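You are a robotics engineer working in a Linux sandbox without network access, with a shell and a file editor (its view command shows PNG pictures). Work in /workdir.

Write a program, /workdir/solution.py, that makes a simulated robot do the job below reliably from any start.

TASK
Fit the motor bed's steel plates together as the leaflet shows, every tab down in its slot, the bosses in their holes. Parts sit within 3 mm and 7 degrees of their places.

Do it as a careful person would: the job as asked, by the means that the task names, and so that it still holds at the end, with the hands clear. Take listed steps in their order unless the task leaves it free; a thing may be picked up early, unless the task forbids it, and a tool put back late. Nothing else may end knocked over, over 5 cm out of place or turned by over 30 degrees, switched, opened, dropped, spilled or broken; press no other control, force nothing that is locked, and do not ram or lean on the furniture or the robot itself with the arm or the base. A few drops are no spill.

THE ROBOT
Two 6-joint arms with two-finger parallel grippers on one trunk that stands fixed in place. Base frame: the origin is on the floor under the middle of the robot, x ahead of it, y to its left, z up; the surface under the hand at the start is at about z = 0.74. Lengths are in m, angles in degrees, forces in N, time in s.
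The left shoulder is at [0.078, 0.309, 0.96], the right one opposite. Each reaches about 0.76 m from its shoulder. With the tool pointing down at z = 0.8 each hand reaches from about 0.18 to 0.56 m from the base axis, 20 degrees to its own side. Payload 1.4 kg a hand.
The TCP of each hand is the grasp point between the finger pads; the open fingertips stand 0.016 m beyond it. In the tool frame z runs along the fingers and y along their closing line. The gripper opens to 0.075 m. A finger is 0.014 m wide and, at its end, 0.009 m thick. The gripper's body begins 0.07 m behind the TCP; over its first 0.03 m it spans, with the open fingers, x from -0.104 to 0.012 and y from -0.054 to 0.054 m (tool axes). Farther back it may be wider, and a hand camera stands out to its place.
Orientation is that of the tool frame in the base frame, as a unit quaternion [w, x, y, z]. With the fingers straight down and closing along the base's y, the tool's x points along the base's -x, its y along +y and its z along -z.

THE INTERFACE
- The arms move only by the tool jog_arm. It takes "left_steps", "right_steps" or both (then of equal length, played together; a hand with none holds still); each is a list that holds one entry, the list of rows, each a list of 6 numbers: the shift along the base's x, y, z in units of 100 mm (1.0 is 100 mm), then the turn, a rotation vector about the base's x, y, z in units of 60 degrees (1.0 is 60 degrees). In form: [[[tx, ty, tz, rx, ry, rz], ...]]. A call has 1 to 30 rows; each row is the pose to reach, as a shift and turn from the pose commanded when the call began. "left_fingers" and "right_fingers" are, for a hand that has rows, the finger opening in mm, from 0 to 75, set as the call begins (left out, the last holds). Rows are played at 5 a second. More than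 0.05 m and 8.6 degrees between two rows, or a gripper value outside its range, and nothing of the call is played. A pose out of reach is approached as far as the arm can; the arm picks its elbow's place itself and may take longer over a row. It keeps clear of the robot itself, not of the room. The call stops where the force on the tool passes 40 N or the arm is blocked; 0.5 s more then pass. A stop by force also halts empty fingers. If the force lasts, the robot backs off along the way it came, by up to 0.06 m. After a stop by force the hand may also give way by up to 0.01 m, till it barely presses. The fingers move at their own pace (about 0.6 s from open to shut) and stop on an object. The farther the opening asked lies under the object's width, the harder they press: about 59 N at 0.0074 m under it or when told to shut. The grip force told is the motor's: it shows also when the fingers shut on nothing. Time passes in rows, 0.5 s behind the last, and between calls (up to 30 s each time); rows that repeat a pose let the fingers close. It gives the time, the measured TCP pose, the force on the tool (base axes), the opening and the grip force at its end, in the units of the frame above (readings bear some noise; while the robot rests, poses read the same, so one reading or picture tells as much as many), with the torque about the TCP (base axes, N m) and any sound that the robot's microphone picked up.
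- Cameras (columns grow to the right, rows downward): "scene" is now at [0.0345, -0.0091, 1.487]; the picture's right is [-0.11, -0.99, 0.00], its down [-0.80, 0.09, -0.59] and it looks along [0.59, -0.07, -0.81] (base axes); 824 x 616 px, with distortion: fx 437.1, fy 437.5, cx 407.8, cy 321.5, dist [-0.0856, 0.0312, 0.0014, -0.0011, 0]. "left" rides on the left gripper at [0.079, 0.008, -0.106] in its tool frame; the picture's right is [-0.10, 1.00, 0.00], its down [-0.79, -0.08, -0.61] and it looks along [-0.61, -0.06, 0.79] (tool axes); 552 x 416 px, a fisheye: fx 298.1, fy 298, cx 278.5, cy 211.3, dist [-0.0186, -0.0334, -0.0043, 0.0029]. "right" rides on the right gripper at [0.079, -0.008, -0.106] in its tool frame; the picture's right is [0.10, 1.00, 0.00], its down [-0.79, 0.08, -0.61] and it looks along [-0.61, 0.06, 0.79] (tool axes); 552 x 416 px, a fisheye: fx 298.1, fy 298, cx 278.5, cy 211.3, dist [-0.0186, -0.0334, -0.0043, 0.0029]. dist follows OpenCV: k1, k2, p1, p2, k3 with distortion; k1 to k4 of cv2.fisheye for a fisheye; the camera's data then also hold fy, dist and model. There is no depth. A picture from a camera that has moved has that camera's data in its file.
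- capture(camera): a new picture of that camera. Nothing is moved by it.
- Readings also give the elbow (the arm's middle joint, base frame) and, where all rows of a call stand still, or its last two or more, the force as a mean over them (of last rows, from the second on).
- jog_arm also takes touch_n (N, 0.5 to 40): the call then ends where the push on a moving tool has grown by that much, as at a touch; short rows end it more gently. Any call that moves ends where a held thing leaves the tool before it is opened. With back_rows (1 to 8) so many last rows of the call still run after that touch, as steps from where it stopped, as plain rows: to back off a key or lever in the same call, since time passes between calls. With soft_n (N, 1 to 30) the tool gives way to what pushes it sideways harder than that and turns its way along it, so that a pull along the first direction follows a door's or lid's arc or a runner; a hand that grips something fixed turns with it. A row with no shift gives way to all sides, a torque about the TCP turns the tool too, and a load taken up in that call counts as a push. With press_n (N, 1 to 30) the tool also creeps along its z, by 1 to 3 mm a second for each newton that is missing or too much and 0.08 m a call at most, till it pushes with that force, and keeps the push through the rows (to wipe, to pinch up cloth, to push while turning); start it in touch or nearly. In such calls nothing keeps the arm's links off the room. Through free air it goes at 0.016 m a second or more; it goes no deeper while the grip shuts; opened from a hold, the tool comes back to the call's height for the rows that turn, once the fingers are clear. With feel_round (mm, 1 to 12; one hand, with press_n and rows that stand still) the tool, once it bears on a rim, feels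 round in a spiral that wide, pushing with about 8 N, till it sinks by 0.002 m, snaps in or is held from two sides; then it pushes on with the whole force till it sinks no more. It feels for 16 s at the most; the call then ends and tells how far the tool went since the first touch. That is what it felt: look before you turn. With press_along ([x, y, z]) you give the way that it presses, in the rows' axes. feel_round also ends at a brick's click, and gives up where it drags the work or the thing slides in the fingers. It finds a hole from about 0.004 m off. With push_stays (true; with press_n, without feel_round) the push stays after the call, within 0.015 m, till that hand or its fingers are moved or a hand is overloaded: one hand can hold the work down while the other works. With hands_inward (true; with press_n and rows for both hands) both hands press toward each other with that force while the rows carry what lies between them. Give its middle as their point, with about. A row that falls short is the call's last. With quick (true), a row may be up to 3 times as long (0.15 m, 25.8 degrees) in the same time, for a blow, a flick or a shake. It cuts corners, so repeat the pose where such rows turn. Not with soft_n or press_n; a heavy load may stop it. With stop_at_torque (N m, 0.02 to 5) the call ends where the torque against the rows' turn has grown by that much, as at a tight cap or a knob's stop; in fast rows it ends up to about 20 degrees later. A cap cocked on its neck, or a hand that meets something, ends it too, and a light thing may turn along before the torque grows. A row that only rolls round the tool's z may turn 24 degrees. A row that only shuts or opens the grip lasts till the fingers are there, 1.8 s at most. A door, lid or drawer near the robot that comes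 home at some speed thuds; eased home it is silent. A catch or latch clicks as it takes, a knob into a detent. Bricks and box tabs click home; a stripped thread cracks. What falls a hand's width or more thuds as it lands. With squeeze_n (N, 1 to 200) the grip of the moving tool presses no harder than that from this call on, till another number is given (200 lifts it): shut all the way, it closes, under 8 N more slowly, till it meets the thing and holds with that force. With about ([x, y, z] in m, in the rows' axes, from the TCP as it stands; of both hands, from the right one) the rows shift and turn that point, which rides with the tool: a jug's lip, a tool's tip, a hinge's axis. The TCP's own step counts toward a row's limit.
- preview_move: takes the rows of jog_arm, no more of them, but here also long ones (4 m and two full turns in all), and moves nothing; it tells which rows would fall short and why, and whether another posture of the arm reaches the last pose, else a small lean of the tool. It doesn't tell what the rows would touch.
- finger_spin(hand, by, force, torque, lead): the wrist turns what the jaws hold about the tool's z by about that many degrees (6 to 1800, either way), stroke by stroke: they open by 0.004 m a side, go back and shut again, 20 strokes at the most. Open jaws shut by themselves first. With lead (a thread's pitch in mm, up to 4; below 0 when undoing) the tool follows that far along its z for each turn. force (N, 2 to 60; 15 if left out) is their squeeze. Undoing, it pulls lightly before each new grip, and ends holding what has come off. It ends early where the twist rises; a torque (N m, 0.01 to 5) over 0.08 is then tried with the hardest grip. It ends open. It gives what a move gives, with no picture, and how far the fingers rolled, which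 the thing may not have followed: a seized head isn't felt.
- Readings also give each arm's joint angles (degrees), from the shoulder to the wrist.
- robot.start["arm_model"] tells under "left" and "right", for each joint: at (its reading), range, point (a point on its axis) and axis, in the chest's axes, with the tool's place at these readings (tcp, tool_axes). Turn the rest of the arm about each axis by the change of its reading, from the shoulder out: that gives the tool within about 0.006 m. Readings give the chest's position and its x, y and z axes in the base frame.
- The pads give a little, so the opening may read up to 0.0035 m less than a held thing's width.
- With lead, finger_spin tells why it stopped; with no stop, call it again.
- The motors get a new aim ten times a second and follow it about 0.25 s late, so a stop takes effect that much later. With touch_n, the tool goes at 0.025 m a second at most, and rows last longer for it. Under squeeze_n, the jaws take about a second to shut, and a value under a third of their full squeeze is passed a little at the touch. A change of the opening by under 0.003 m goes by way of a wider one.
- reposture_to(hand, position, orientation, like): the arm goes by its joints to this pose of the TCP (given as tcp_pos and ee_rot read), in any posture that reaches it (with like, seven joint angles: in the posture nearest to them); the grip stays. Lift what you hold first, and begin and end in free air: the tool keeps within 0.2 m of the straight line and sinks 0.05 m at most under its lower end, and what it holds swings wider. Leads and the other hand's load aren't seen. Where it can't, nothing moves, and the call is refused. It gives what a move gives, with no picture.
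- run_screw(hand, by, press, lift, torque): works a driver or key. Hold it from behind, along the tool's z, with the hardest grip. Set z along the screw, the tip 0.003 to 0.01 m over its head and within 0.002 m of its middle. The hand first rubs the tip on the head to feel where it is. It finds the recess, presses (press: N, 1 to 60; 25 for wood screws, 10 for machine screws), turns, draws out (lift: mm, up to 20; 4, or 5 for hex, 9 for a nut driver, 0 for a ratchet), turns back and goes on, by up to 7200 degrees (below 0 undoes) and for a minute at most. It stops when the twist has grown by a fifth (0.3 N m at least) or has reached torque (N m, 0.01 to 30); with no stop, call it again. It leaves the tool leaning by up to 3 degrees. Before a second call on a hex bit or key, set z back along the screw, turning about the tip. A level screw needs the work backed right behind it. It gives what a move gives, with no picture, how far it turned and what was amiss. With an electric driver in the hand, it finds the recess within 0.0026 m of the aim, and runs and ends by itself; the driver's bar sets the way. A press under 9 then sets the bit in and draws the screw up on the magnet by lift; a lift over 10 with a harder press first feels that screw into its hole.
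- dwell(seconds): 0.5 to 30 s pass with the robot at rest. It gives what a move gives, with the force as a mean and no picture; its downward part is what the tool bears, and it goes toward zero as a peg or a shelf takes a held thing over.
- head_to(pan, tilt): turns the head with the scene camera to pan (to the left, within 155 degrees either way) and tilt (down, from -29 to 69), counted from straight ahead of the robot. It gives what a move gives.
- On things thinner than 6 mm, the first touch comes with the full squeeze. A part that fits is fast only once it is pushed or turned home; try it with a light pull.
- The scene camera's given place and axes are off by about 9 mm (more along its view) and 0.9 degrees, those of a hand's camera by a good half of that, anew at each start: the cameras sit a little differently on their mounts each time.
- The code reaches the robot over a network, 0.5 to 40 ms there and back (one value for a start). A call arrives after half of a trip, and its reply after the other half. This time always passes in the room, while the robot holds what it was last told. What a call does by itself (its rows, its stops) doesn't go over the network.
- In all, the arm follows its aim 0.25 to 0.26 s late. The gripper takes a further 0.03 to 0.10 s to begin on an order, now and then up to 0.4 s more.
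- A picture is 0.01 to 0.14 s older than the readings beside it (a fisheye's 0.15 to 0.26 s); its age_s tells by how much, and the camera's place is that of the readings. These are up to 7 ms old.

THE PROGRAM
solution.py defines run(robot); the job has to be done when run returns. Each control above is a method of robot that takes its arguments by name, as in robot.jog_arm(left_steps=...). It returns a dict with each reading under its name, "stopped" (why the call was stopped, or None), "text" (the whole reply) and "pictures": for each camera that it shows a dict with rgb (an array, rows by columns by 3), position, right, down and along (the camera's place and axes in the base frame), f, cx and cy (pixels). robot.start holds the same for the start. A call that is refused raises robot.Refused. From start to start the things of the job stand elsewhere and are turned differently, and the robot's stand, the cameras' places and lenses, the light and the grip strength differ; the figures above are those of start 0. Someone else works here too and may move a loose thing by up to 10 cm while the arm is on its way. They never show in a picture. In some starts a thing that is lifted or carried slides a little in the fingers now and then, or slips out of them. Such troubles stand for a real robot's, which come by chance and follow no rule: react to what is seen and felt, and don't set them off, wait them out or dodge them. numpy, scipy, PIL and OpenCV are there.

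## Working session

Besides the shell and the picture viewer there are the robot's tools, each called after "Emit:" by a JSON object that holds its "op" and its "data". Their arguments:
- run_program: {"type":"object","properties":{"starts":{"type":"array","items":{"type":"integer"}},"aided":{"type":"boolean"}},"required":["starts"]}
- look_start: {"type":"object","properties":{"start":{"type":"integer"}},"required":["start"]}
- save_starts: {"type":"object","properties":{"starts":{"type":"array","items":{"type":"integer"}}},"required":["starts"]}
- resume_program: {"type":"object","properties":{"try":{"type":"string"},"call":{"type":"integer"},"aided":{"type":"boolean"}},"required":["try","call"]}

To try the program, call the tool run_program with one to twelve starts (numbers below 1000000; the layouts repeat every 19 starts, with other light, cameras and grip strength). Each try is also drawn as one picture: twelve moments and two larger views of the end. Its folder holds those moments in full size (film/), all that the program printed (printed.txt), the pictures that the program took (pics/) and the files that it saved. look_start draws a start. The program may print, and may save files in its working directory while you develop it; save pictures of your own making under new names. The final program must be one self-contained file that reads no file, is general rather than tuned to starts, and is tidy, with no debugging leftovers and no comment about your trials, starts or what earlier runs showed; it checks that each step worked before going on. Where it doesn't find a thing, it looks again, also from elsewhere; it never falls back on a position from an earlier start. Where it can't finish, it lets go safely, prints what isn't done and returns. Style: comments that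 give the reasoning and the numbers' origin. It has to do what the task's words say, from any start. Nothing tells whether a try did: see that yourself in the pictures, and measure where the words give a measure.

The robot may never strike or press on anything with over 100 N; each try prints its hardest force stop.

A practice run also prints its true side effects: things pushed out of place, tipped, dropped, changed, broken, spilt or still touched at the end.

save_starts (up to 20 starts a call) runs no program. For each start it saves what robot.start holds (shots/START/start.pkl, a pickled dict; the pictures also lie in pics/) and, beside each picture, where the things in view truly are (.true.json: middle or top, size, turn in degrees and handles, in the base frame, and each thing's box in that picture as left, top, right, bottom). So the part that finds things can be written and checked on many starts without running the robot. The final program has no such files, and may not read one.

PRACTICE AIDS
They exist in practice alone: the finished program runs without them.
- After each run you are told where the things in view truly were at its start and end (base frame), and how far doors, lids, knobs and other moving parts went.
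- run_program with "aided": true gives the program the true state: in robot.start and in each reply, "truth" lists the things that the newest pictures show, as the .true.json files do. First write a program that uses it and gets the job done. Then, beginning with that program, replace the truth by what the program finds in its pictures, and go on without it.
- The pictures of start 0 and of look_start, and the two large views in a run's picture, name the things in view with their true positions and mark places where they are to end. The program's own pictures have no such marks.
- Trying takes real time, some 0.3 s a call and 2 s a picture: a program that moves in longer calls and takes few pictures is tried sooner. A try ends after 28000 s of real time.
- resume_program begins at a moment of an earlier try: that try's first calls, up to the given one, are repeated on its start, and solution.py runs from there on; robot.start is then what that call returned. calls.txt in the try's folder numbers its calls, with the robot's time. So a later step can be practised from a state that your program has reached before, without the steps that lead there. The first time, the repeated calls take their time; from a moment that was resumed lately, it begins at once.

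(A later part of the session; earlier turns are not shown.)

```bash
cd /workdir && cat src/j_fit.py src/k_run.py
```

```text
# --------------------------------------------------------------------------------------
# Putting a held part into its place.
# --------------------------------------------------------------------------------------

def watch(bench, arm, poses):
    """Bring the other hand's camera to where it sees most of the held part, which is to go through these poses.

    Returns the camera to watch with, which is the head's if the hand finds no place.
    """
    watcher = bench.arms[other(arm.hand)]
    worker = [arm.things(arm.rough_angles(place @ inverse(arm.grip))) for place in poses]
    parts = [Thing(arm.held.shape, place) for place in poses]
    others = [thing for thing in bench.things if thing is not arm.held]
    obstacles = Obstacles(others + parts, bench.wall, arm=sum(worker, []))
    view, side = copy.copy(watcher.newest_view), 1 if watcher.hand == "right" else -1
    view.blockers, rated = worker[0], []
    for yaw, pitch, aside in itertools.product(range(-30, 151, 20), (-10, -30, -50), (-30, 0, 30)):
        for distance in (0.2, 0.25, 0.3, 0.36):
            tool = viewpoint(watcher.hand, parts[0].middle - [0, 0, 0.01], side * yaw, pitch, distance, aside=aside)
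            angles = watcher.rough_angles(tool)
            if leeway(angles) > 6 and bench.clearance(watcher, angles, obstacles, WIDE) > 22 * MM:
                view.pose = tool @ watcher.calibration.mount
                edges = Edges(view, parts[:1], others)
                # Edges that run along the part say nothing of where it is lengthwise.
                rated.append((len(edges) * np.sum(np.abs(edges.tangents @ poses[0][:3, 0]) < 0.8), tool))
                break
    for score, tool in sorted(rated, key=lambda entry: -entry[0])[:8]:
        goal = watcher.angles_for(tool)
        if bench.route(watcher, goal, WIDE):
            trace('watch', np.sqrt(score))  #DEV
            try:
                bench.travel(watcher, goal, fingers=WIDE)
                return watcher.hand
            except Trouble as trouble:
                note(trouble)
    bench.park(watcher)
    return "scene"


def measure_held(bench, arm, watcher, doubt):
    """Where the part sits in the hand, from the hand's own camera, which sees it edge on, and the watching one."""
    thing, views = arm.held, [bench.look(camera) for camera in (arm.hand, watcher)]
    if not any(view.anchored for view in views):
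        raise Lost(bench.sole)
    tool, before = arm.tool, thing.pose
    result = refit(views, thing, bench.things, spreads((doubt / MM, 0.5, doubt / MM), (0, doubt / MM, 0.4)), tool)
    if result.support < 0.6:      # it may have slid or swung between the pads
        slid, middle = Thing(thing.shape, before), apply(tool, 10 * MM * EZ)
        swings = [about(middle, turn(tool[:3, 1], a)) for a in range(-32, 33, 4)]
        wide = refit(views, slid, [t for t in bench.things if t is not thing], spreads((10, 0.7, 10), (0.7, 12, 0.7)), tool,
                     swings, grid(1.5 * MM, 21 * MM, 0, 21 * MM) @ tool[:3, :3].T)
        trace('slid?', result.support, result.evidence, wide.six * UNITS, wide.support, wide.evidence)  #DEV
        if wide.evidence > 1.15 * result.evidence:
            thing.pose, result = slid.pose, wide
    trace('held', [int(v.anchored) for v in views], result.six * UNITS, result.support, result.count, 'drift', arm.drift * UNITS)  #DEV
    if doubt > MM or result.support < 0.6: show('held', views, [thing, bench.sole] + bench.fitted, bench.things, (before, tool))  #DEV
    if result.support < 0.3:
        raise Trouble(f"the {thing.shape.name} is not to be seen in the hand")
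    arm.grip = inverse(tool) @ thing.pose


def hover(bench, arm, watcher, place):
    """Hold the part still at this pose, as the cameras see it."""
    for _ in range(3):
        arm.steady(place @ inverse(arm.grip), 0.7 * MM)
        measure_held(bench, arm, watcher, MM)
        miss = np.linalg.norm(arm.held.probes - apply(place, arm.held.shape.probes), axis=1).max()
        trace('  hover', offset(arm, place) * UNITS, miss / MM)  #DEV
        if miss < 2.5 * MM:
            break
    if miss > 1.0 * MM:
        arm.steady(place @ inverse(arm.grip), 0.7 * MM)


def offset(arm, goal):
    """Of the held part from its goal, in the goal's axes, by the joints' readings."""
    return to_six(inverse(goal) @ arm.tool @ arm.grip)


def press(arm, goal, poses, forces, shake=None):
    """Lead the part through poses and push with forces (N), both in the goal's frame, one of each a row."""
    back, foot = inverse(arm.grip), apply(arm.grip, EZ * arm.held.shape.box[0, 2])
    arm.follow([arm.angles_for(goal @ place @ back) for place in poses], [(goal[:3, :3] @ force, foot) for force in forces],
               shake=None if shake is None else [shake] * (len(poses) - 1) + [0])
    trace('  press', np.array(forces[-1]), '->', offset(arm, goal) * UNITS)  #DEV
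    peek(arm, goal)  #DEV


def ramp(start, end, count):
    return [np.array(start) + (np.array(end) - np.array(start)) * (i + 1) / count for i in range(count)]


def catch_slot(bench, arm, watcher, goal):
    """Get tabs or a spigot into their openings, which have 0.4 mm to spare a side and no lead-in.

    The part leans, so that one edge of its foot is lowest. That edge lands inside the opening, short of the far wall,
    and is dragged against the wall; there the rest of the foot has room and drops in.
    """
    shape = arm.held.shape
    inward = (SHOULDER[arm.hand] - goal[:3, 3]) @ goal[:3, :3] * [1, 1, 0]
    inward = unit(inward) if shape is BOSS else np.sign(inward) * EY
    half, lean = (6, 9) if shape is BOSS else (2.5, 6)
    corner = inward * half * MM + EZ * shape.box[0, 2]
    tilt = pose(axes=rotation(cross(EZ, inward) * lean * DEG))

    def at(short, height):
        foot = corner + inward * (0.4 * MM - short) + EZ * (height + ENTRY[shape])
        return pose(foot) @ tilt @ pose(-corner)
    hover(bench, arm, watcher, goal @ at(1.6 * MM, 3 * MM))
    down, pull, caught = -3.5 * EZ, 3.5 * inward, ENTRY[shape] - 3 * MM
    press(arm, goal, [at(1.6 * MM, z) for z in ramp(3 * MM, 0, 3)] + [at(1.6 * MM, 0)] * 4, [0 * EZ] * 3 + ramp(0 * EZ, down, 4))
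    if offset(arm, goal)[2] > caught:
        press(arm, goal, [at(short, -0.5 * MM) for short in ramp(1.6 * MM, 0, 8)], ramp(down, down + pull, 8))
    for size in (0, 2.5, 4):
        if offset(arm, goal)[2] < caught:
            return True
        # The pull fades, or the wall's friction would hold the foot up.
        forces = [1.8 * down + pull * (1 - row / 15) + cross(EZ, inward) * size * np.sin(row * np.pi / 4) for row in range(16)]
        press(arm, goal, [at(0, -MM)] * 16, forces, shake=1.6)
    return offset(arm, goal)[2] < caught


def way_down(shape, height):
    """A rail comes down with one end lower, so that it meets its four tabs one after the other."""
    return shift(z=height) @ turn(EY, np.clip(height / (75 * MM) / DEG, 0, 3) * (shape is RAIL))


def work_down(arm, goal):
    """Lower the part. Where it catches, push and waggle it, each time a little more; whether it got down."""
    shape, stalls = arm.held.shape, 0
    while stalls < 5:
        start = offset(arm, goal)
        height = start[2]
        if stalls == 0:
            end = to_six(way_down(shape, max(height - 16 * MM, 0)))
            poses = [from_six(six) for six in ramp(start * [0, 0, 1, 1, 1, 0], end, 8)]
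            press(arm, goal, poses + poses[-1:] * 2, [-4 * EZ * (height < 20 * MM)] * 10)
        else:
            phases = np.arange(24) * np.pi / 6
            size = (stalls - 1) / 3
            press(arm, goal, [way_down(shape, height - 2 * MM) @ turn(EZ, 2.0 * size * np.sin(1.5 * a)) for a in phases],
                  [np.array([3.5 * size * np.sin(a), 4 * size * np.sin(2 * a), -6]) for a in phases], shake=1.6)
        now = offset(arm, goal)[2]
        if now < 0.7 * MM:
            return True
        stalls = 0 if height - now > (11 * MM if stalls == 0 else 2.5 * MM) else stalls + 1
    return False


def resting_on(bench, shape, home):
    """A rail's or boss's pose on the parts that carry it, as these truly sit."""
    carriers, spots = {RAIL: ((MIDDLE_RIB, END_RIB), [(x, 0, 0) for x in both_ways(25, 75)]),
                       BOSS: ((RAIL,), [(0, 0, -10)])}.get(shape, ((), []))
    shifts = []
    for spot in apply(home, np.array(spots).reshape(-1, 3) * MM):
        under = min((thing for thing in bench.fitted if thing.shape in carriers),
                    key=lambda thing: thing.nearest(spot[None], 0.05))
        shifts.append(apply(under.pose @ inverse(under.home), spot) - spot)
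    return pose(np.mean(shifts, 0) * [1, 1, 0.5]) @ home if shifts else home


def misfit(thing, home):
    """How far a part stands above its place at the worst point, and how far its middle is to the side."""
    if thing.shape is BOSS:
        home = home @ turn(EZ, heading(home[:3, :3].T @ thing.pose[:3, 0]))
    else:
        home = min((home @ half for half in HALF_TURNS), key=lambda place: np.abs(place - thing.pose).sum())
    miss = thing.probes - apply(home, thing.shape.probes)
    return miss[:, 2].max(), np.linalg.norm(miss[:, :2].mean(0)), home


def accept(bench, thing, home):
    """Count a part as fitted if it is within the task's 3 mm; one that stands on its tabs is over 6 mm too high."""
    tidy_pose(thing)
    high, aside, home = misfit(thing, home)
    if max(high, aside) < 3 * MM:
        thing.home = home
        bench.loose.remove(thing)
        bench.fitted.append(thing)
    return thing.home is not None


def check_fitted(bench, views):
    """Parts have some play in their places, and are nudged by those that come after them. One that is out is looked for."""
    for thing in list(bench.fitted):
        spread = spreads((0.7, 0.7, 2), (2, 2, 0) if thing.shape is BOSS else (2, 1, 0.7))
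        start = to_six(inverse(thing.home) @ thing.pose)
        result = fit(views, [Thing(thing.shape, thing.home)], thing.home, spread,
                     [other for other in bench.things if other is not thing], start=start)
        if result.count > 40 and result.support > 0.4:
            thing.pose = result.motion @ thing.home
        trace('   ', thing.shape.name, result.six * UNITS, result.support, result.count, 'misfit', np.array(misfit(thing, thing.home)[:2]) / MM)  #DEV
        if result.count > 100 and (result.support < 0.42 or misfit(thing, thing.home)[0] > 4.5 * MM):
            note(f"the {thing.shape.name} may have come out of its place")
            lose(bench, thing)


def set_in(bench, arm, home):
    thing, goal = arm.held, resting_on(bench, arm.held.shape, home)
    entry = ENTRY[thing.shape]
    high = goal @ shift(z=entry + 30 * MM)
    bench.travel(arm, arm.angles_for(high @ inverse(arm.grip)))
    thing.likely = [goal @ shift(z=z) for z in (0, entry)] + thing.likely
    watcher = watch(bench, arm, [goal @ shift(z=entry + 15 * MM), goal, goal @ shift(z=entry + 50 * MM)])
    for attempt in range(3):
        measure_held(bench, arm, watcher, 2.5 * MM)
        trace('  high', offset(arm, goal) * UNITS, 'goal', to_six(inverse(home) @ goal)[:3] / MM)  #DEV
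        if not plan_move([as_held(arm)], home, around(bench, thing), entry + 20 * MM):
            raise Trouble(f"the {thing.shape.name} has slid too far in the fingers")
        if thing.shape in (LONG_RIB, EYE, BOSS):
            caught = catch_slot(bench, arm, watcher, goal)
        else:                     # notches have lead-ins, and the rail's slots more room
            hover(bench, arm, watcher, goal @ way_down(thing.shape, entry + (7 if thing.shape is RAIL else 4) * MM))
            caught = True
        if caught and work_down(arm, goal):
            break
        trace('  stuck')  #DEV
        arm.follow([arm.angles] * 2)
        arm.glide(shift(z=entry + 18 * MM - offset(arm, goal)[2]) @ arm.tool, 3 * MM)
    else:
        raise Trouble(f"the {thing.shape.name} does not go in")
    arm.glide(above(let_go(arm), 45 * MM), 6 * MM)
    thing.pose = goal
    views = [bench.look(camera) for camera in (arm.hand, watcher)]
    result = refit(views, thing, bench.things, spreads((1, 1, 3), (3, 2, 1)), goal)
    trace('FITTED', thing.shape.name, result.six * UNITS, result.support, result.count)  #DEV
    show('fitted', views, [thing], bench.things)  #DEV
    if result.support < 0.42:
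        raise Lost(thing)
    if not accept(bench, thing, home):
        raise Trouble(f"the {thing.shape.name} is not right down")
    check_fitted(bench, views)


# --------------------------------------------------------------------------------------
# The job. Each step is chosen from how things stand, so that after any trouble the work simply goes on.
# --------------------------------------------------------------------------------------

def place_for(bench, thing):
    return next(place for place in open_places(bench) if place.shape is thing.shape)


def on_the_work(bench, thing):
    points = apply(inverse(bench.sole.pose), thing.probes)
    return np.any(np.all(np.abs(points[:, :2]) < SOLE.box[1, :2], 1) & (points[:, 2] > -2 * MM))


def lift_over(bench, thing, picks):
    """Lay a part where it can be taken for its place, or pass it to the other hand; whether there was a way to."""
    plan = plan_laying(bench, picks, place_for(bench, thing)) if picks else None
    passing = plan_passing(bench, picks) if picks and not plan and thing.shape in PLATES else None
    if (plan or passing) and not bench.holder(thing):
        take(bench, plan or passing[0])
    if plan:
        put_down(bench, plan.arm, plan.goal)
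    elif passing:
        hand_over(bench, *passing)
    return bool(plan or passing)


def slide_over(bench, thing):
    way = plan_drag(bench, thing, place_for(bench, thing)) if thing.shape is RAIL else None
    stroke = None if way else plan_nudge(bench, thing)
    if way:
        drag(bench, thing, *way)
    elif stroke:
        nudge(bench, thing, stroke)
    return bool(way or stroke)


def move_over(bench, thing, first=True):
    """Bring a part to a better spot or lie, or first one that hinders that; whether there was a way to."""
    thing.moves += 1
    picks = any_picks(bench, thing, around(bench, thing))
    if picks and picks[0].cost + 4 * thing.balks < 12:
        return lift_over(bench, thing, picks) or slide_over(bench, thing)
    return (first and any(move_over(bench, part, False) for part in hindrances(bench, thing))
            or slide_over(bench, thing) or lift_over(bench, thing, picks))


def lay_down(bench, arm):
    if arm.held.balks > 4 or not lift_over(bench, arm.held, [as_held(arm)]):
        plan = plan_parting(bench, arm)
        if plan is None:
            raise Trouble(f"there is nowhere to lay the {arm.held.shape.name}")
        put_down(bench, arm, plan.goal)


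def carry_on(bench, arm):
    """With a part still in the hand: fit it if it is its turn and the grip allows, else lay it down."""
    place, thing, plan = open_places(bench)[0], arm.held, None
    thing.balks += 1
    if thing.shape is place.shape and thing.balks < 3 and not any(on_the_work(bench, part) for part in bench.loose if part is not thing):
        plan = plan_move([as_held(arm)], place.pose, around(bench, thing), ENTRY[place.shape] + 30 * MM)
    return set_in(bench, arm, plan.goal) if plan else lay_down(bench, arm)


def look_ahead(bench):
    """The ribs will stand in the way of some parts that can be reached now; whether one such was moved."""
    for thing in bench.loose:
        if thing.shape not in PLATES and thing.moves < 6:
            plan = plan_fitting(bench, thing, place_for(bench, thing))
            if (plan is None or plan.cost > 12 + 2 * thing.moves) and move_over(bench, thing):
                return True
            thing.moves = 6
    return False


def make_room(bench, parts):
    """For parts that cannot be got at: move a neighbour, or take the last part off the work again."""
    beside = [thing for thing in bench.loose if thing not in parts and thing.moves < 9
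              and any(thing.nearest(part.probes, 0.04) < (0.04 if part.shape in PLATES or thing.shape not in PLATES else 0.02) for part in parts)]
    if any(move_over(bench, thing) for thing in beside):
        return True
    if parts[0].balks > 1 and bench.fitted and on_the_work(bench, parts[0]):
        thing = bench.fitted.pop()
        thing.home = None
        bench.loose.append(thing)
        return move_over(bench, thing)
    return False


def next_step(bench):
    for arm in bench.arms.values():
        if arm.held and not bench.missing:
            return carry_on(bench, arm)
    if bench.missing:
        return search(bench)
    place = open_places(bench)[0]
    wanted = [thing for thing in bench.loose if thing.shape is place.shape]
    if any(accept(bench, thing, place.pose) for thing in wanted):     # it slipped straight into its place
        return None
    in_the_way = sorted((thing for thing in bench.loose if on_the_work(bench, thing)), key=lambda thing: -thing.middle[2])
    if len(in_the_way) > 1 or (in_the_way and in_the_way[0] not in wanted):
        wanted = in_the_way
    elif not bench.fitted and look_ahead(bench):
        return None
    else:
        wanted = in_the_way or wanted
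        plan = cheapest(plan_fitting(bench, thing, place) for thing in wanted)
        if plan and plan.cost + 4 * plan.thing.balks > 20 and plan.thing.moves < 9 and move_over(bench, plan.thing):
            return None
        if plan:
            take(bench, plan)
            return set_in(bench, plan.arm, plan.goal)
    if not any(move_over(bench, thing) for thing in wanted) and not make_room(bench, wanted):
        wanted[0].balks += 1
        raise Lost(wanted[0], "cannot be taken as it lies")
    return None


def attempt(bench, step):
    """Do one step from clear air; whether it went without trouble."""
    try:
        for arm in bench.arms.values():
            back_off(bench, arm)
        step(bench)
    except Trouble as trouble:
        note(trouble)
        trace('TROUBLE', trouble)  #DEV
        if isinstance(trouble, Lost) and not bench.holder(trouble.thing):
            lose(bench, trouble.thing)
        return False
    return True


def do_job(bench):
    steps, fewest = 0, len(open_places(bench))
    while open_places(bench) and steps < 70:          # steps since the work last got further; a trouble counts as four
        checkpoint(bench)  #DEV
        steps += 1 if attempt(bench, next_step) else 4
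        if len(open_places(bench)) < fewest:
            steps, fewest = 0, len(open_places(bench))


def clear_hands(bench):
    for arm in bench.arms.values():
        if arm.held:
            arm.held.balks += 3
            lay_down(bench, arm)
    bench.park(*bench.arms.values())


def run(robot):
    cv2.setNumThreads(1)
    bench = Bench(robot)
    surveyed = any(attempt(bench, survey) for _ in range(3))
    if surveyed:
        do_job(bench)
    any(attempt(bench, clear_hands) for _ in range(4))
    left = [place.shape.name for place in open_places(bench)] if surveyed else ["all parts"]
    note("Not fitted: " + ", ".join(left) if left else "All 14 parts are in their places.")
```

```bash
cd /workdir && cat src/b_shapes.py src/i_handle.py
```

```text
# --------------------------------------------------------------------------------------
# Shapes. Everything on the bench is made of prisms: an outline with holes, drawn out.
# --------------------------------------------------------------------------------------

class Prism:
    """Outline and holes in mm, drawn out from low to high along z or (for plates on edge) along y."""
    CELL = 0.5 * MM
    RIM = 0.06                    # distances to the outline are tabled this far around it

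    def __init__(self, outline, low, high, holes=(), along="z"):
        self.axes = np.eye(3) if along == "z" else np.array([EX, EZ, -EY])
        self.low, self.high = low * MM, high * MM
        self.loops = [self._wound(outline, 1)] + [self._wound(hole, -1) for hole in holes]
        self.box = np.array([[*self.loops[0].min(0), self.low], [*self.loops[0].max(0), self.high]])
        self.corner = self.box[0, :2] - self.RIM
        size = np.ceil((self.box[1, :2] + self.RIM - self.corner) / self.CELL).astype(int)
        solid = np.zeros(size[::-1], np.uint8)
        cv2.fillPoly(solid, [np.round((loop - self.corner) / self.CELL * 16).astype(np.int32) for loop in self.loops],
                     1, shift=4)
        self.volume = solid.sum() * self.CELL ** 2 * (self.high - self.low)
        outside, inside = (cv2.distanceTransform(mask, cv2.DIST_L2, cv2.DIST_MASK_PRECISE) for mask in (1 - solid, solid))
        self.table = ((outside - np.maximum(inside - 1, 0)) * self.CELL).astype(np.float16)

    @staticmethod
    def _wound(loop, sense):
        """Wound so that the material lies to the left."""
        loop = np.array(loop, float) * MM
        area = np.sum(loop[:, 0] * np.roll(loop[:, 1], -1) - loop[:, 1] * np.roll(loop[:, 0], -1))
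        return loop if area * sense > 0 else loop[::-1]

    def _outline_distance(self, flat):
        cell = np.rint((flat - self.corner) / self.CELL).astype(int)
        return self.table[np.clip(cell[..., 1], 0, self.table.shape[0] - 1),
                          np.clip(cell[..., 0], 0, self.table.shape[1] - 1)].astype(float)

    def distance(self, points):
        """From the surface, negative inside; never told as more than about RIM sideways."""
        local = points @ self.axes.T
        side = self._outline_distance(local[..., :2])
        face = np.maximum(self.low - local[..., 2], local[..., 2] - self.high)
        return np.minimum(np.maximum(side, face), 0) + np.hypot(np.maximum(side, 0), np.maximum(face, 0))

    def hides(self, eye, points):
        """Which of the lines from the eye to the points pass through the prism."""
        eye, rays = self.axes @ eye, (points - eye) @ self.axes.T
        rays[np.abs(rays) < 1e-9] = 1e-9
        near, far = (self.box[0] + 0.1 * MM - eye) / rays, (self.box[1] - 0.1 * MM - eye) / rays
        enter = np.maximum(np.minimum(near, far).max(1), 0)
        leave = np.minimum(np.maximum(near, far).min(1), 1)
        hidden = enter < leave
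        if hidden.any():
            along = enter[hidden, None] + (leave - enter)[hidden, None] * np.linspace(0.02, 0.98, 9)
            inside = self._outline_distance(eye[:2] + along[..., None] * rays[hidden, None, :2]) < -0.2 * MM
            hidden[hidden] = inside.any(1)
        return hidden

    def edges(self):
        """Each edge as its two ends, the normals of its two faces, and whether it is a sharp one."""
        out = []
        for loop in self.loops:
            ahead = unit(np.roll(loop, -1, 0) - loop)
            outward = np.c_[ahead[:, 1], -ahead[:, 0], np.zeros(len(loop))]
            for i, (a, b) in enumerate(zip(loop, np.roll(loop, -1, 0))):
                out.append(([*a, self.high], [*b, self.high], EZ, outward[i], True))
                out.append(([*a, self.low], [*b, self.low], -EZ, outward[i], True))
                out.append(([*a, self.low], [*a, self.high], outward[i - 1], outward[i],
                            outward[i - 1] @ outward[i] < np.cos(25 * DEG)))
        return [(*(np.array(v) @ self.axes for v in edge[:4]), edge[4]) for edge in out]


class Shape:
    """Prisms (or bare lines, in mm), with points strewn along their edges for the cameras to look for."""

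    def __init__(self, name, prisms, spacing=1.0 * MM, lines=()):
        self.name, self.prisms, self.spacing = name, prisms, spacing
        edges = [edge for prism in prisms for edge in prism.edges()]
        edges += [(a * MM, b * MM, EX, -EX, True) for line in lines for a, b in zip(line, line[1:])]
        rows = []
        for number, (a, b, first, second, sharp) in enumerate(edges):
            length = np.linalg.norm(b - a)
            count = max(1, round(length / spacing))
            for t in (np.arange(count) + 0.5) / count:
                rows.append([*(a + t * (b - a)), *((b - a) / length), *first, *second, sharp, number])
        rows = np.array(rows)
        # Where two prisms meet, an edge may lie buried in the other one.
        rows = rows[self.distance(rows[:, :3] + 0.6 * MM * (rows[:, 6:9] + rows[:, 9:12])) > 0]
        self.points, self.tangents, self.first, self.second = (rows[:, i:i + 3] for i in (0, 3, 6, 9))
        self.sharp, self.edge = rows[:, 12] > 0, rows[:, 13].astype(int)
        # Golden-ratio ranks: the points under any rank are spread evenly, so far things can be thinned out.
        order = np.lexsort((np.arange(len(rows)), np.round(self.first @ [1, 2, 3], 3) * self.sharp))
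        self.rank = np.empty(len(rows))
        self.rank[order] = np.arange(len(rows)) * 0.6180339887 % 1
        self.probes = self.points[self.rank < spacing / (4 * MM)]   # enough to feel for collisions
        core = (self.points - 2.4 * MM * (self.first + self.second))[self.sharp & (self.rank < spacing / (4 * MM))]
        self.core = core[self.distance(core) < -1.8 * MM]           # well inside it
        self.box = np.array([self.points.min(0), self.points.max(0)])
        self.middle = self.box.mean(0)
        self.mass = 7850 * sum(prism.volume for prism in prisms)    # if it is of steel
        self.radius = np.linalg.norm(self.points - self.middle, axis=1).max()

    def distance(self, points):
        return np.min([np.ones(len(points))] + [prism.distance(points) for prism in self.prisms], 0)

    def hides(self, eye, points):
        return np.any([np.zeros(len(points), bool)] + [prism.hides(eye, points) for prism in self.prisms], 0)


def rectangle(x, y, length, width):
    return [(x + a * length / 2, y + b * width / 2) for a, b in ((-1, -1), (1, -1), (1, 1), (-1, 1))]


def circle(x, y, diameter, corners=24):
    angles = np.arange(corners) * 2 * np.pi / corners
    return np.c_[x + diameter / 2 * np.cos(angles), y + diameter / 2 * np.sin(angles)]


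def both_ways(*values):
    return [sign * value for value in values for sign in (-1, 1)]


def plate(name, half, holes=()):
    """A 5 mm plate on edge, from the half of its outline at x > 0; z = 0 is its shoulder on the sole plate."""
    outline = list(half) + [(-x, z) for x, z in half[::-1]]
    return Shape(name, [Prism(outline, -2.5, 2.5, holes, along="y")])


def tab(x, width, root, tip):
    """Outline of a tab, from smaller to larger x."""
    cut = tip - np.sign(tip - root)
    return [(x - width / 2, root), (x - width / 2, cut), (x - width / 2 + 1, tip),
            (x + width / 2 - 1, tip), (x + width / 2, cut), (x + width / 2, root)]


def notch(x, mouth, bottom):
    """Outline of a 6 mm notch with 2 mm lead-ins, from smaller to larger x."""
    lead = mouth + 2 * np.sign(bottom - mouth)
    return [(x - 5, mouth), (x - 3, lead), (x - 3, bottom), (x + 3, bottom), (x + 3, lead), (x + 5, mouth)]


def stand(name, length, width, grooves):
    """A board with a pair of battens for each groove."""
    battens = [Prism(rectangle(0, y + side, length - 4, 8), 8, 26) for y in grooves for side in (-8, 8)]
    return Shape(name, [Prism(rectangle(0, 0, length, width), 0, 8)] + battens, 1.5 * MM)


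# All sizes in mm, measured on close pictures of the parts.
SOLE = Shape("sole plate", [Prism(
    rectangle(0, 0, 164, 290), -8, 0,
    [rectangle(x, y, 5.8, 24.8) for x in both_ways(28) for y in both_ways(50)]
    + [rectangle(x, y, 18.8, 5.8) for x in both_ways(58) for y in both_ways(75)]
    + [rectangle(0, y, 30.8, 5.8) for y in both_ways(125)]
    + [circle(x, y, 13) for x in both_ways(62) for y in both_ways(122)])])
LONG_RIB = plate("long rib", tab(50, 24, 0, -7.4) + [(100, 0), (100, 31), (87, 56)]
                 + notch(75, 56, 27.7)[::-1] + notch(25, 56, 27.7)[::-1])
MIDDLE_RIB = plate("square middle rib", notch(28, 0, 28.3) + [(62, 0), (62, 56)] + tab(46, 16, 56, 62.5)[::-1])
END_RIB = plate("sloped end rib", notch(28, 0, 28.3) + tab(58, 18, 0, -7.4) + [(78, 0), (78, 10), (60, 56)]
                + tab(46, 16, 56, 62.5)[::-1])
EYE = plate("lifting eye", [(15, -7.4), (15, 0), (24, 0)]
            + [(24 * np.cos(a * DEG), 32 + 24 * np.sin(a * DEG)) for a in range(0, 90, 12)], [circle(0, 33, 22.6)])
RAIL = Shape("top rail", [Prism(
    rectangle(0, 0, 186, 34), -3.5, 3.5,
    [rectangle(x, 0, 6.4, 17.2) for x in both_ways(25, 75)] + [circle(x, 0, 12.8) for x in both_ways(50)])])
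BOSS = Shape("round boss", [Prism(circle(0, 0, 21.6, 32), -8, 8, [circle(0, 0, 8, 16)]),
                            Prism(circle(0, 0, 12), -14.5, -8)], 0.8 * MM)
LONG_STAND = stand("long plate stand", 224, 150, (-55, 0, 55))
SHORT_STAND = stand("short plate stand", 174, 196, both_ways(26, 78))
REST = Shape("rail rest", [Prism(rectangle(0, y, 118, 16), 0, 14) for y in both_ways(63)]
             + [Prism(rectangle(0, 0, 16, 110), 0, 5)], 1.5 * MM)
BLOCK = Shape("boss block", [Prism(rectangle(0, 0, 40, 200), 0, 12, [circle(0, y, 13.6) for y in both_ways(26, 78)])])
LEAFLET = Shape("leaflet", [Prism(rectangle(147, 0, 294, 424), -2, 0)], 3 * MM)
# The robot's deck and mast, with the 12 mm that it wants its arms to stay off them.
DECK = Shape("robot's deck", [Prism(rectangle(112, 0, 100, 900), 820, 894), Prism(circle(0, 0, 130, 12), 894, 1400)], 6 * MM)
PLATES = (LONG_RIB, MIDDLE_RIB, END_RIB, EYE)
PARTS = (*PLATES, RAIL, BOSS)


class Thing:
    """A shape at a place."""

    def __init__(self, shape, place):
        self.shape, self.pose = shape, place
        self.home = None          # of a part that is fitted: its pose by the leaflet
        self.tried = []           # the ways in which it has been taken up
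        self.moves = 0            # how often it has been moved only to lie better
        self.balks = 0            # troubles with it since it was last taken up or put down
        self.likely = []          # where it would come to rest if it slipped from the fingers

    @property
    def middle(self):
        return apply(self.pose, self.shape.middle)

    @property
    def probes(self):
        return apply(self.pose, self.shape.probes)

    def nearest(self, points, limit):
        """Distance to the nearest of the points, negative if one is inside, `limit` at most."""
        local = (points - self.pose[:3, 3]) @ self.pose[:3, :3]
        local = local[np.all((local > self.shape.box[0] - limit) & (local < self.shape.box[1] + limit), 1)]
        return min(limit, self.shape.distance(local).min()) if len(local) else limit

    def overlaps(self, others):
        """Whether it lies some millimetres deep in one of the others."""
        return any(a.nearest(apply(b.pose, b.shape.core), MM) < -0.5 * MM for other in others for a, b in ((self, other), (other, self))
                   if np.linalg.norm(a.middle - b.middle) < a.shape.radius + b.shape.radius)


BODY = Thing(DECK, np.eye(4))


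class Obstacles:
    """The bench top, the things on it, a wall at the back that stands for the leaflet and the boxes, and the robot."""
    FAR = 25 * MM                 # any larger clearance is told as this
    SHYNESS = 32 * MM             # the robot refuses to bring its arms nearer to each other than about this

    def __init__(self, things, wall=np.inf, floor=TABLE, arm=()):
        self.things, self.wall, self.floor = [BODY, *things, *arm], wall, floor
        self.pads = np.r_[np.zeros(1 + len(things)), np.full(len(arm), self.SHYNESS)]
        self.probes = [thing.probes for thing in self.things]
        self.low, self.high = (np.array([end(p, 0) for p in self.probes]).reshape(-1, 3) + sign * (self.pads[:, None] + 3 * MM)
                               for end, sign in ((np.min, -1), (np.max, 1)))

    def clearance(self, movers, least=FAR):
        for mover in movers:
            probes = mover.probes
            low, high = probes.min(0), probes.max(0)
            least = min(least, low[2] - self.floor, self.wall - high[0])
            for i in np.flatnonzero(np.all((self.low < high + least) & (self.high > low - least), 1)):
                pad = self.pads[i] * (mover.shape not in PARTS)
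                limit = max(least, 0) + pad
                least = min(least, self.things[i].nearest(probes, limit) - pad, mover.nearest(self.probes[i], limit) - pad)
        return least


# --------------------------------------------------------------------------------------
# Taking parts up and putting them down.
# --------------------------------------------------------------------------------------

def check_on(bench, arm, thing, search=12 * MM, turns=(0,)):
    """Find a resting part again with this hand's camera; how far it was from where it was believed to be."""
    before, view = thing.probes, bench.look(arm.hand)
    result = find_near(bench, [view], thing, search, turns)
    if not result.good or len(turns) > 1 or search > 20 * MM: show('check', [view], [thing], bench.things)  #DEV
    if thing.shape is BOSS and result.support < 0.62:      # it may have tipped or rolled
        match, boss = boss_at([view], thing.middle[:2], [t for t in bench.things if t is not thing], max(search, 21 * MM), 6)
        if boss: trace('other lie?', match, boss.middle, boss.pose[:3, 2]); show('lie', [view], [boss], [t for t in bench.things if t is not thing])  #DEV
        if match > max(result.support + 0.06, CONVINCING):
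            thing.pose = boss.pose
            return np.inf
    if not result.good:
        raise Lost(thing)
    return np.linalg.norm(thing.probes - before, axis=1).max()


def holds(arm, width):
    """The pads give, so the opening reads up to 3.5 mm too small; on a 5 mm plate it reads about 4.3 mm."""
    return max(2 * MM, width - 4.5 * MM) < arm.opening < width + 2 * MM


def close_on(bench, plan):
    """Look at the part from just above, come down and shut the fingers on it."""
    arm, grip, thing = plan.arm, plan.grip, plan.thing
    trace('TAKE', thing.shape.name, arm.hand, plan.cost, grip.width / MM, to_six(inverse(pose(axes=DOWN)) @ grip.tool) * UNITS)  #DEV
    thing.pose = plan.start
    thing.balks += 1
    bench.travel(arm, arm.angles_for(above(thing.pose @ grip.tool, ABOVE)), fingers=grip.width + plan.spare)
    if check_on(bench, arm, thing) > 10 * MM and not bench.holder(thing):
        thing.balks -= 1
        raise Trouble(f"the {thing.shape.name} is not quite where it was")
    thing.tried.append((arm.hand, grip.tool))
    target = thing.pose @ grip.tool
    arm.glide(above(target, ABOVE - 12 * MM), 6 * MM)
    arm.learn_lag(0.5)
    arm.glide(target, 8 * MM)
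    # The pads centre the part; it can be off only along them.
    slip = to_six(inverse(arm.tool) @ target) * [1, 0, 1, 0, 1, 0]
    trace('miss', difference(arm.tool, target) * UNITS)  #DEV
    arm.follow([arm.goal] * 3, fingers=0)
    trace('width', arm.opening / MM)  #DEV
    if not holds(arm, grip.width):
        arm.follow([arm.goal] * 3, fingers=grip.width + plan.spare)
        raise Lost(thing, "did not come between the fingers as it should")
    arm.held, arm.grip, thing.balks = thing, from_six(slip) @ inverse(grip.tool), 0
    return target


def take(bench, plan):
    bench.park(bench.arms[other(plan.arm.hand)])
    target = close_on(bench, plan)
    plan.thing.likely = [plan.thing.pose]
    plan.arm.glide(above(target, lift_height(plan.thing.shape)), 6 * MM)


def let_go(arm):
    """Take the strain out of the arm first, or it would spring against the part as the fingers open. The tool's pose."""
    here = arm.angles
    arm.follow([here] * 6, bear=0, shake=[1.4, 1.4, 1.2, 1, 0, 0])
    thing, arm.held = arm.held, None
    thing.pose, thing.balks = arm.tool @ arm.grip, 0
    arm.follow([here] * 3, fingers=min(arm.opening + 11 * MM, WIDE), shake=[0] * 3)
    trace('let go, spring', difference(arm.tool, arm.tool_at(here)) * UNITS)  #DEV
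    return arm.tool_at(here)


def hand_over(bench, offer, plan):
    giver, taker, thing = offer.arm, plan.arm, offer.thing
    trace('PASS', thing.shape.name, offer.goal[:3, 3], offer.goal[2, :3])  #DEV
    bench.park(taker)
    tool = offer.goal @ inverse(giver.grip)
    bench.travel(giver, giver.angles_for(tool))
    giver.steady(tool, 2 * MM)
    close_on(bench, plan)
    taker.follow([taker.goal] * 2)        # it takes up the weight
    giver.glide(let_go(giver) @ shift(z=-ABOVE), 6 * MM)
    taker.check_hold()
    bench.park(giver)


def put_down(bench, arm, goal):
    thing, tool = arm.held, goal @ inverse(arm.grip)
    trace('PUT', thing.shape.name, goal[:3, 3], goal[2, :3])  #DEV
    bench.travel(arm, arm.angles_for(above(tool, ABOVE)))
    thing.likely.insert(0, goal)
    if thing.shape in PLATES:     # the grooves are 8 mm wide
        arm.steady(above(tool, 24 * MM), MM)
    else:
        arm.glide(above(tool, 8 * MM), 8 * MM)
        arm.learn_lag(0.5)
    arm.glide(above(tool, -5 * MM), 2 * MM)
    arm.glide(above(let_go(arm), ABOVE), 6 * MM)
    thing.pose = pose([*thing.pose[:2, 3], goal[2, 3]], goal[:3, :3])
    check_on(bench, arm, thing)


def back_off(bench, arm):
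    """After a stop, straight up into free air."""
    if not arm.aim_known:
        arm.renew_aim()
    for _ in range(2):
        if bench.clearance(arm, arm.angles, bench.obstacles(arm)) < 10 * MM and arm.tool[2, 3] < TALLEST + 0.08:
            arm.glide(above(arm.tool, 40 * MM), 5 * MM)
```

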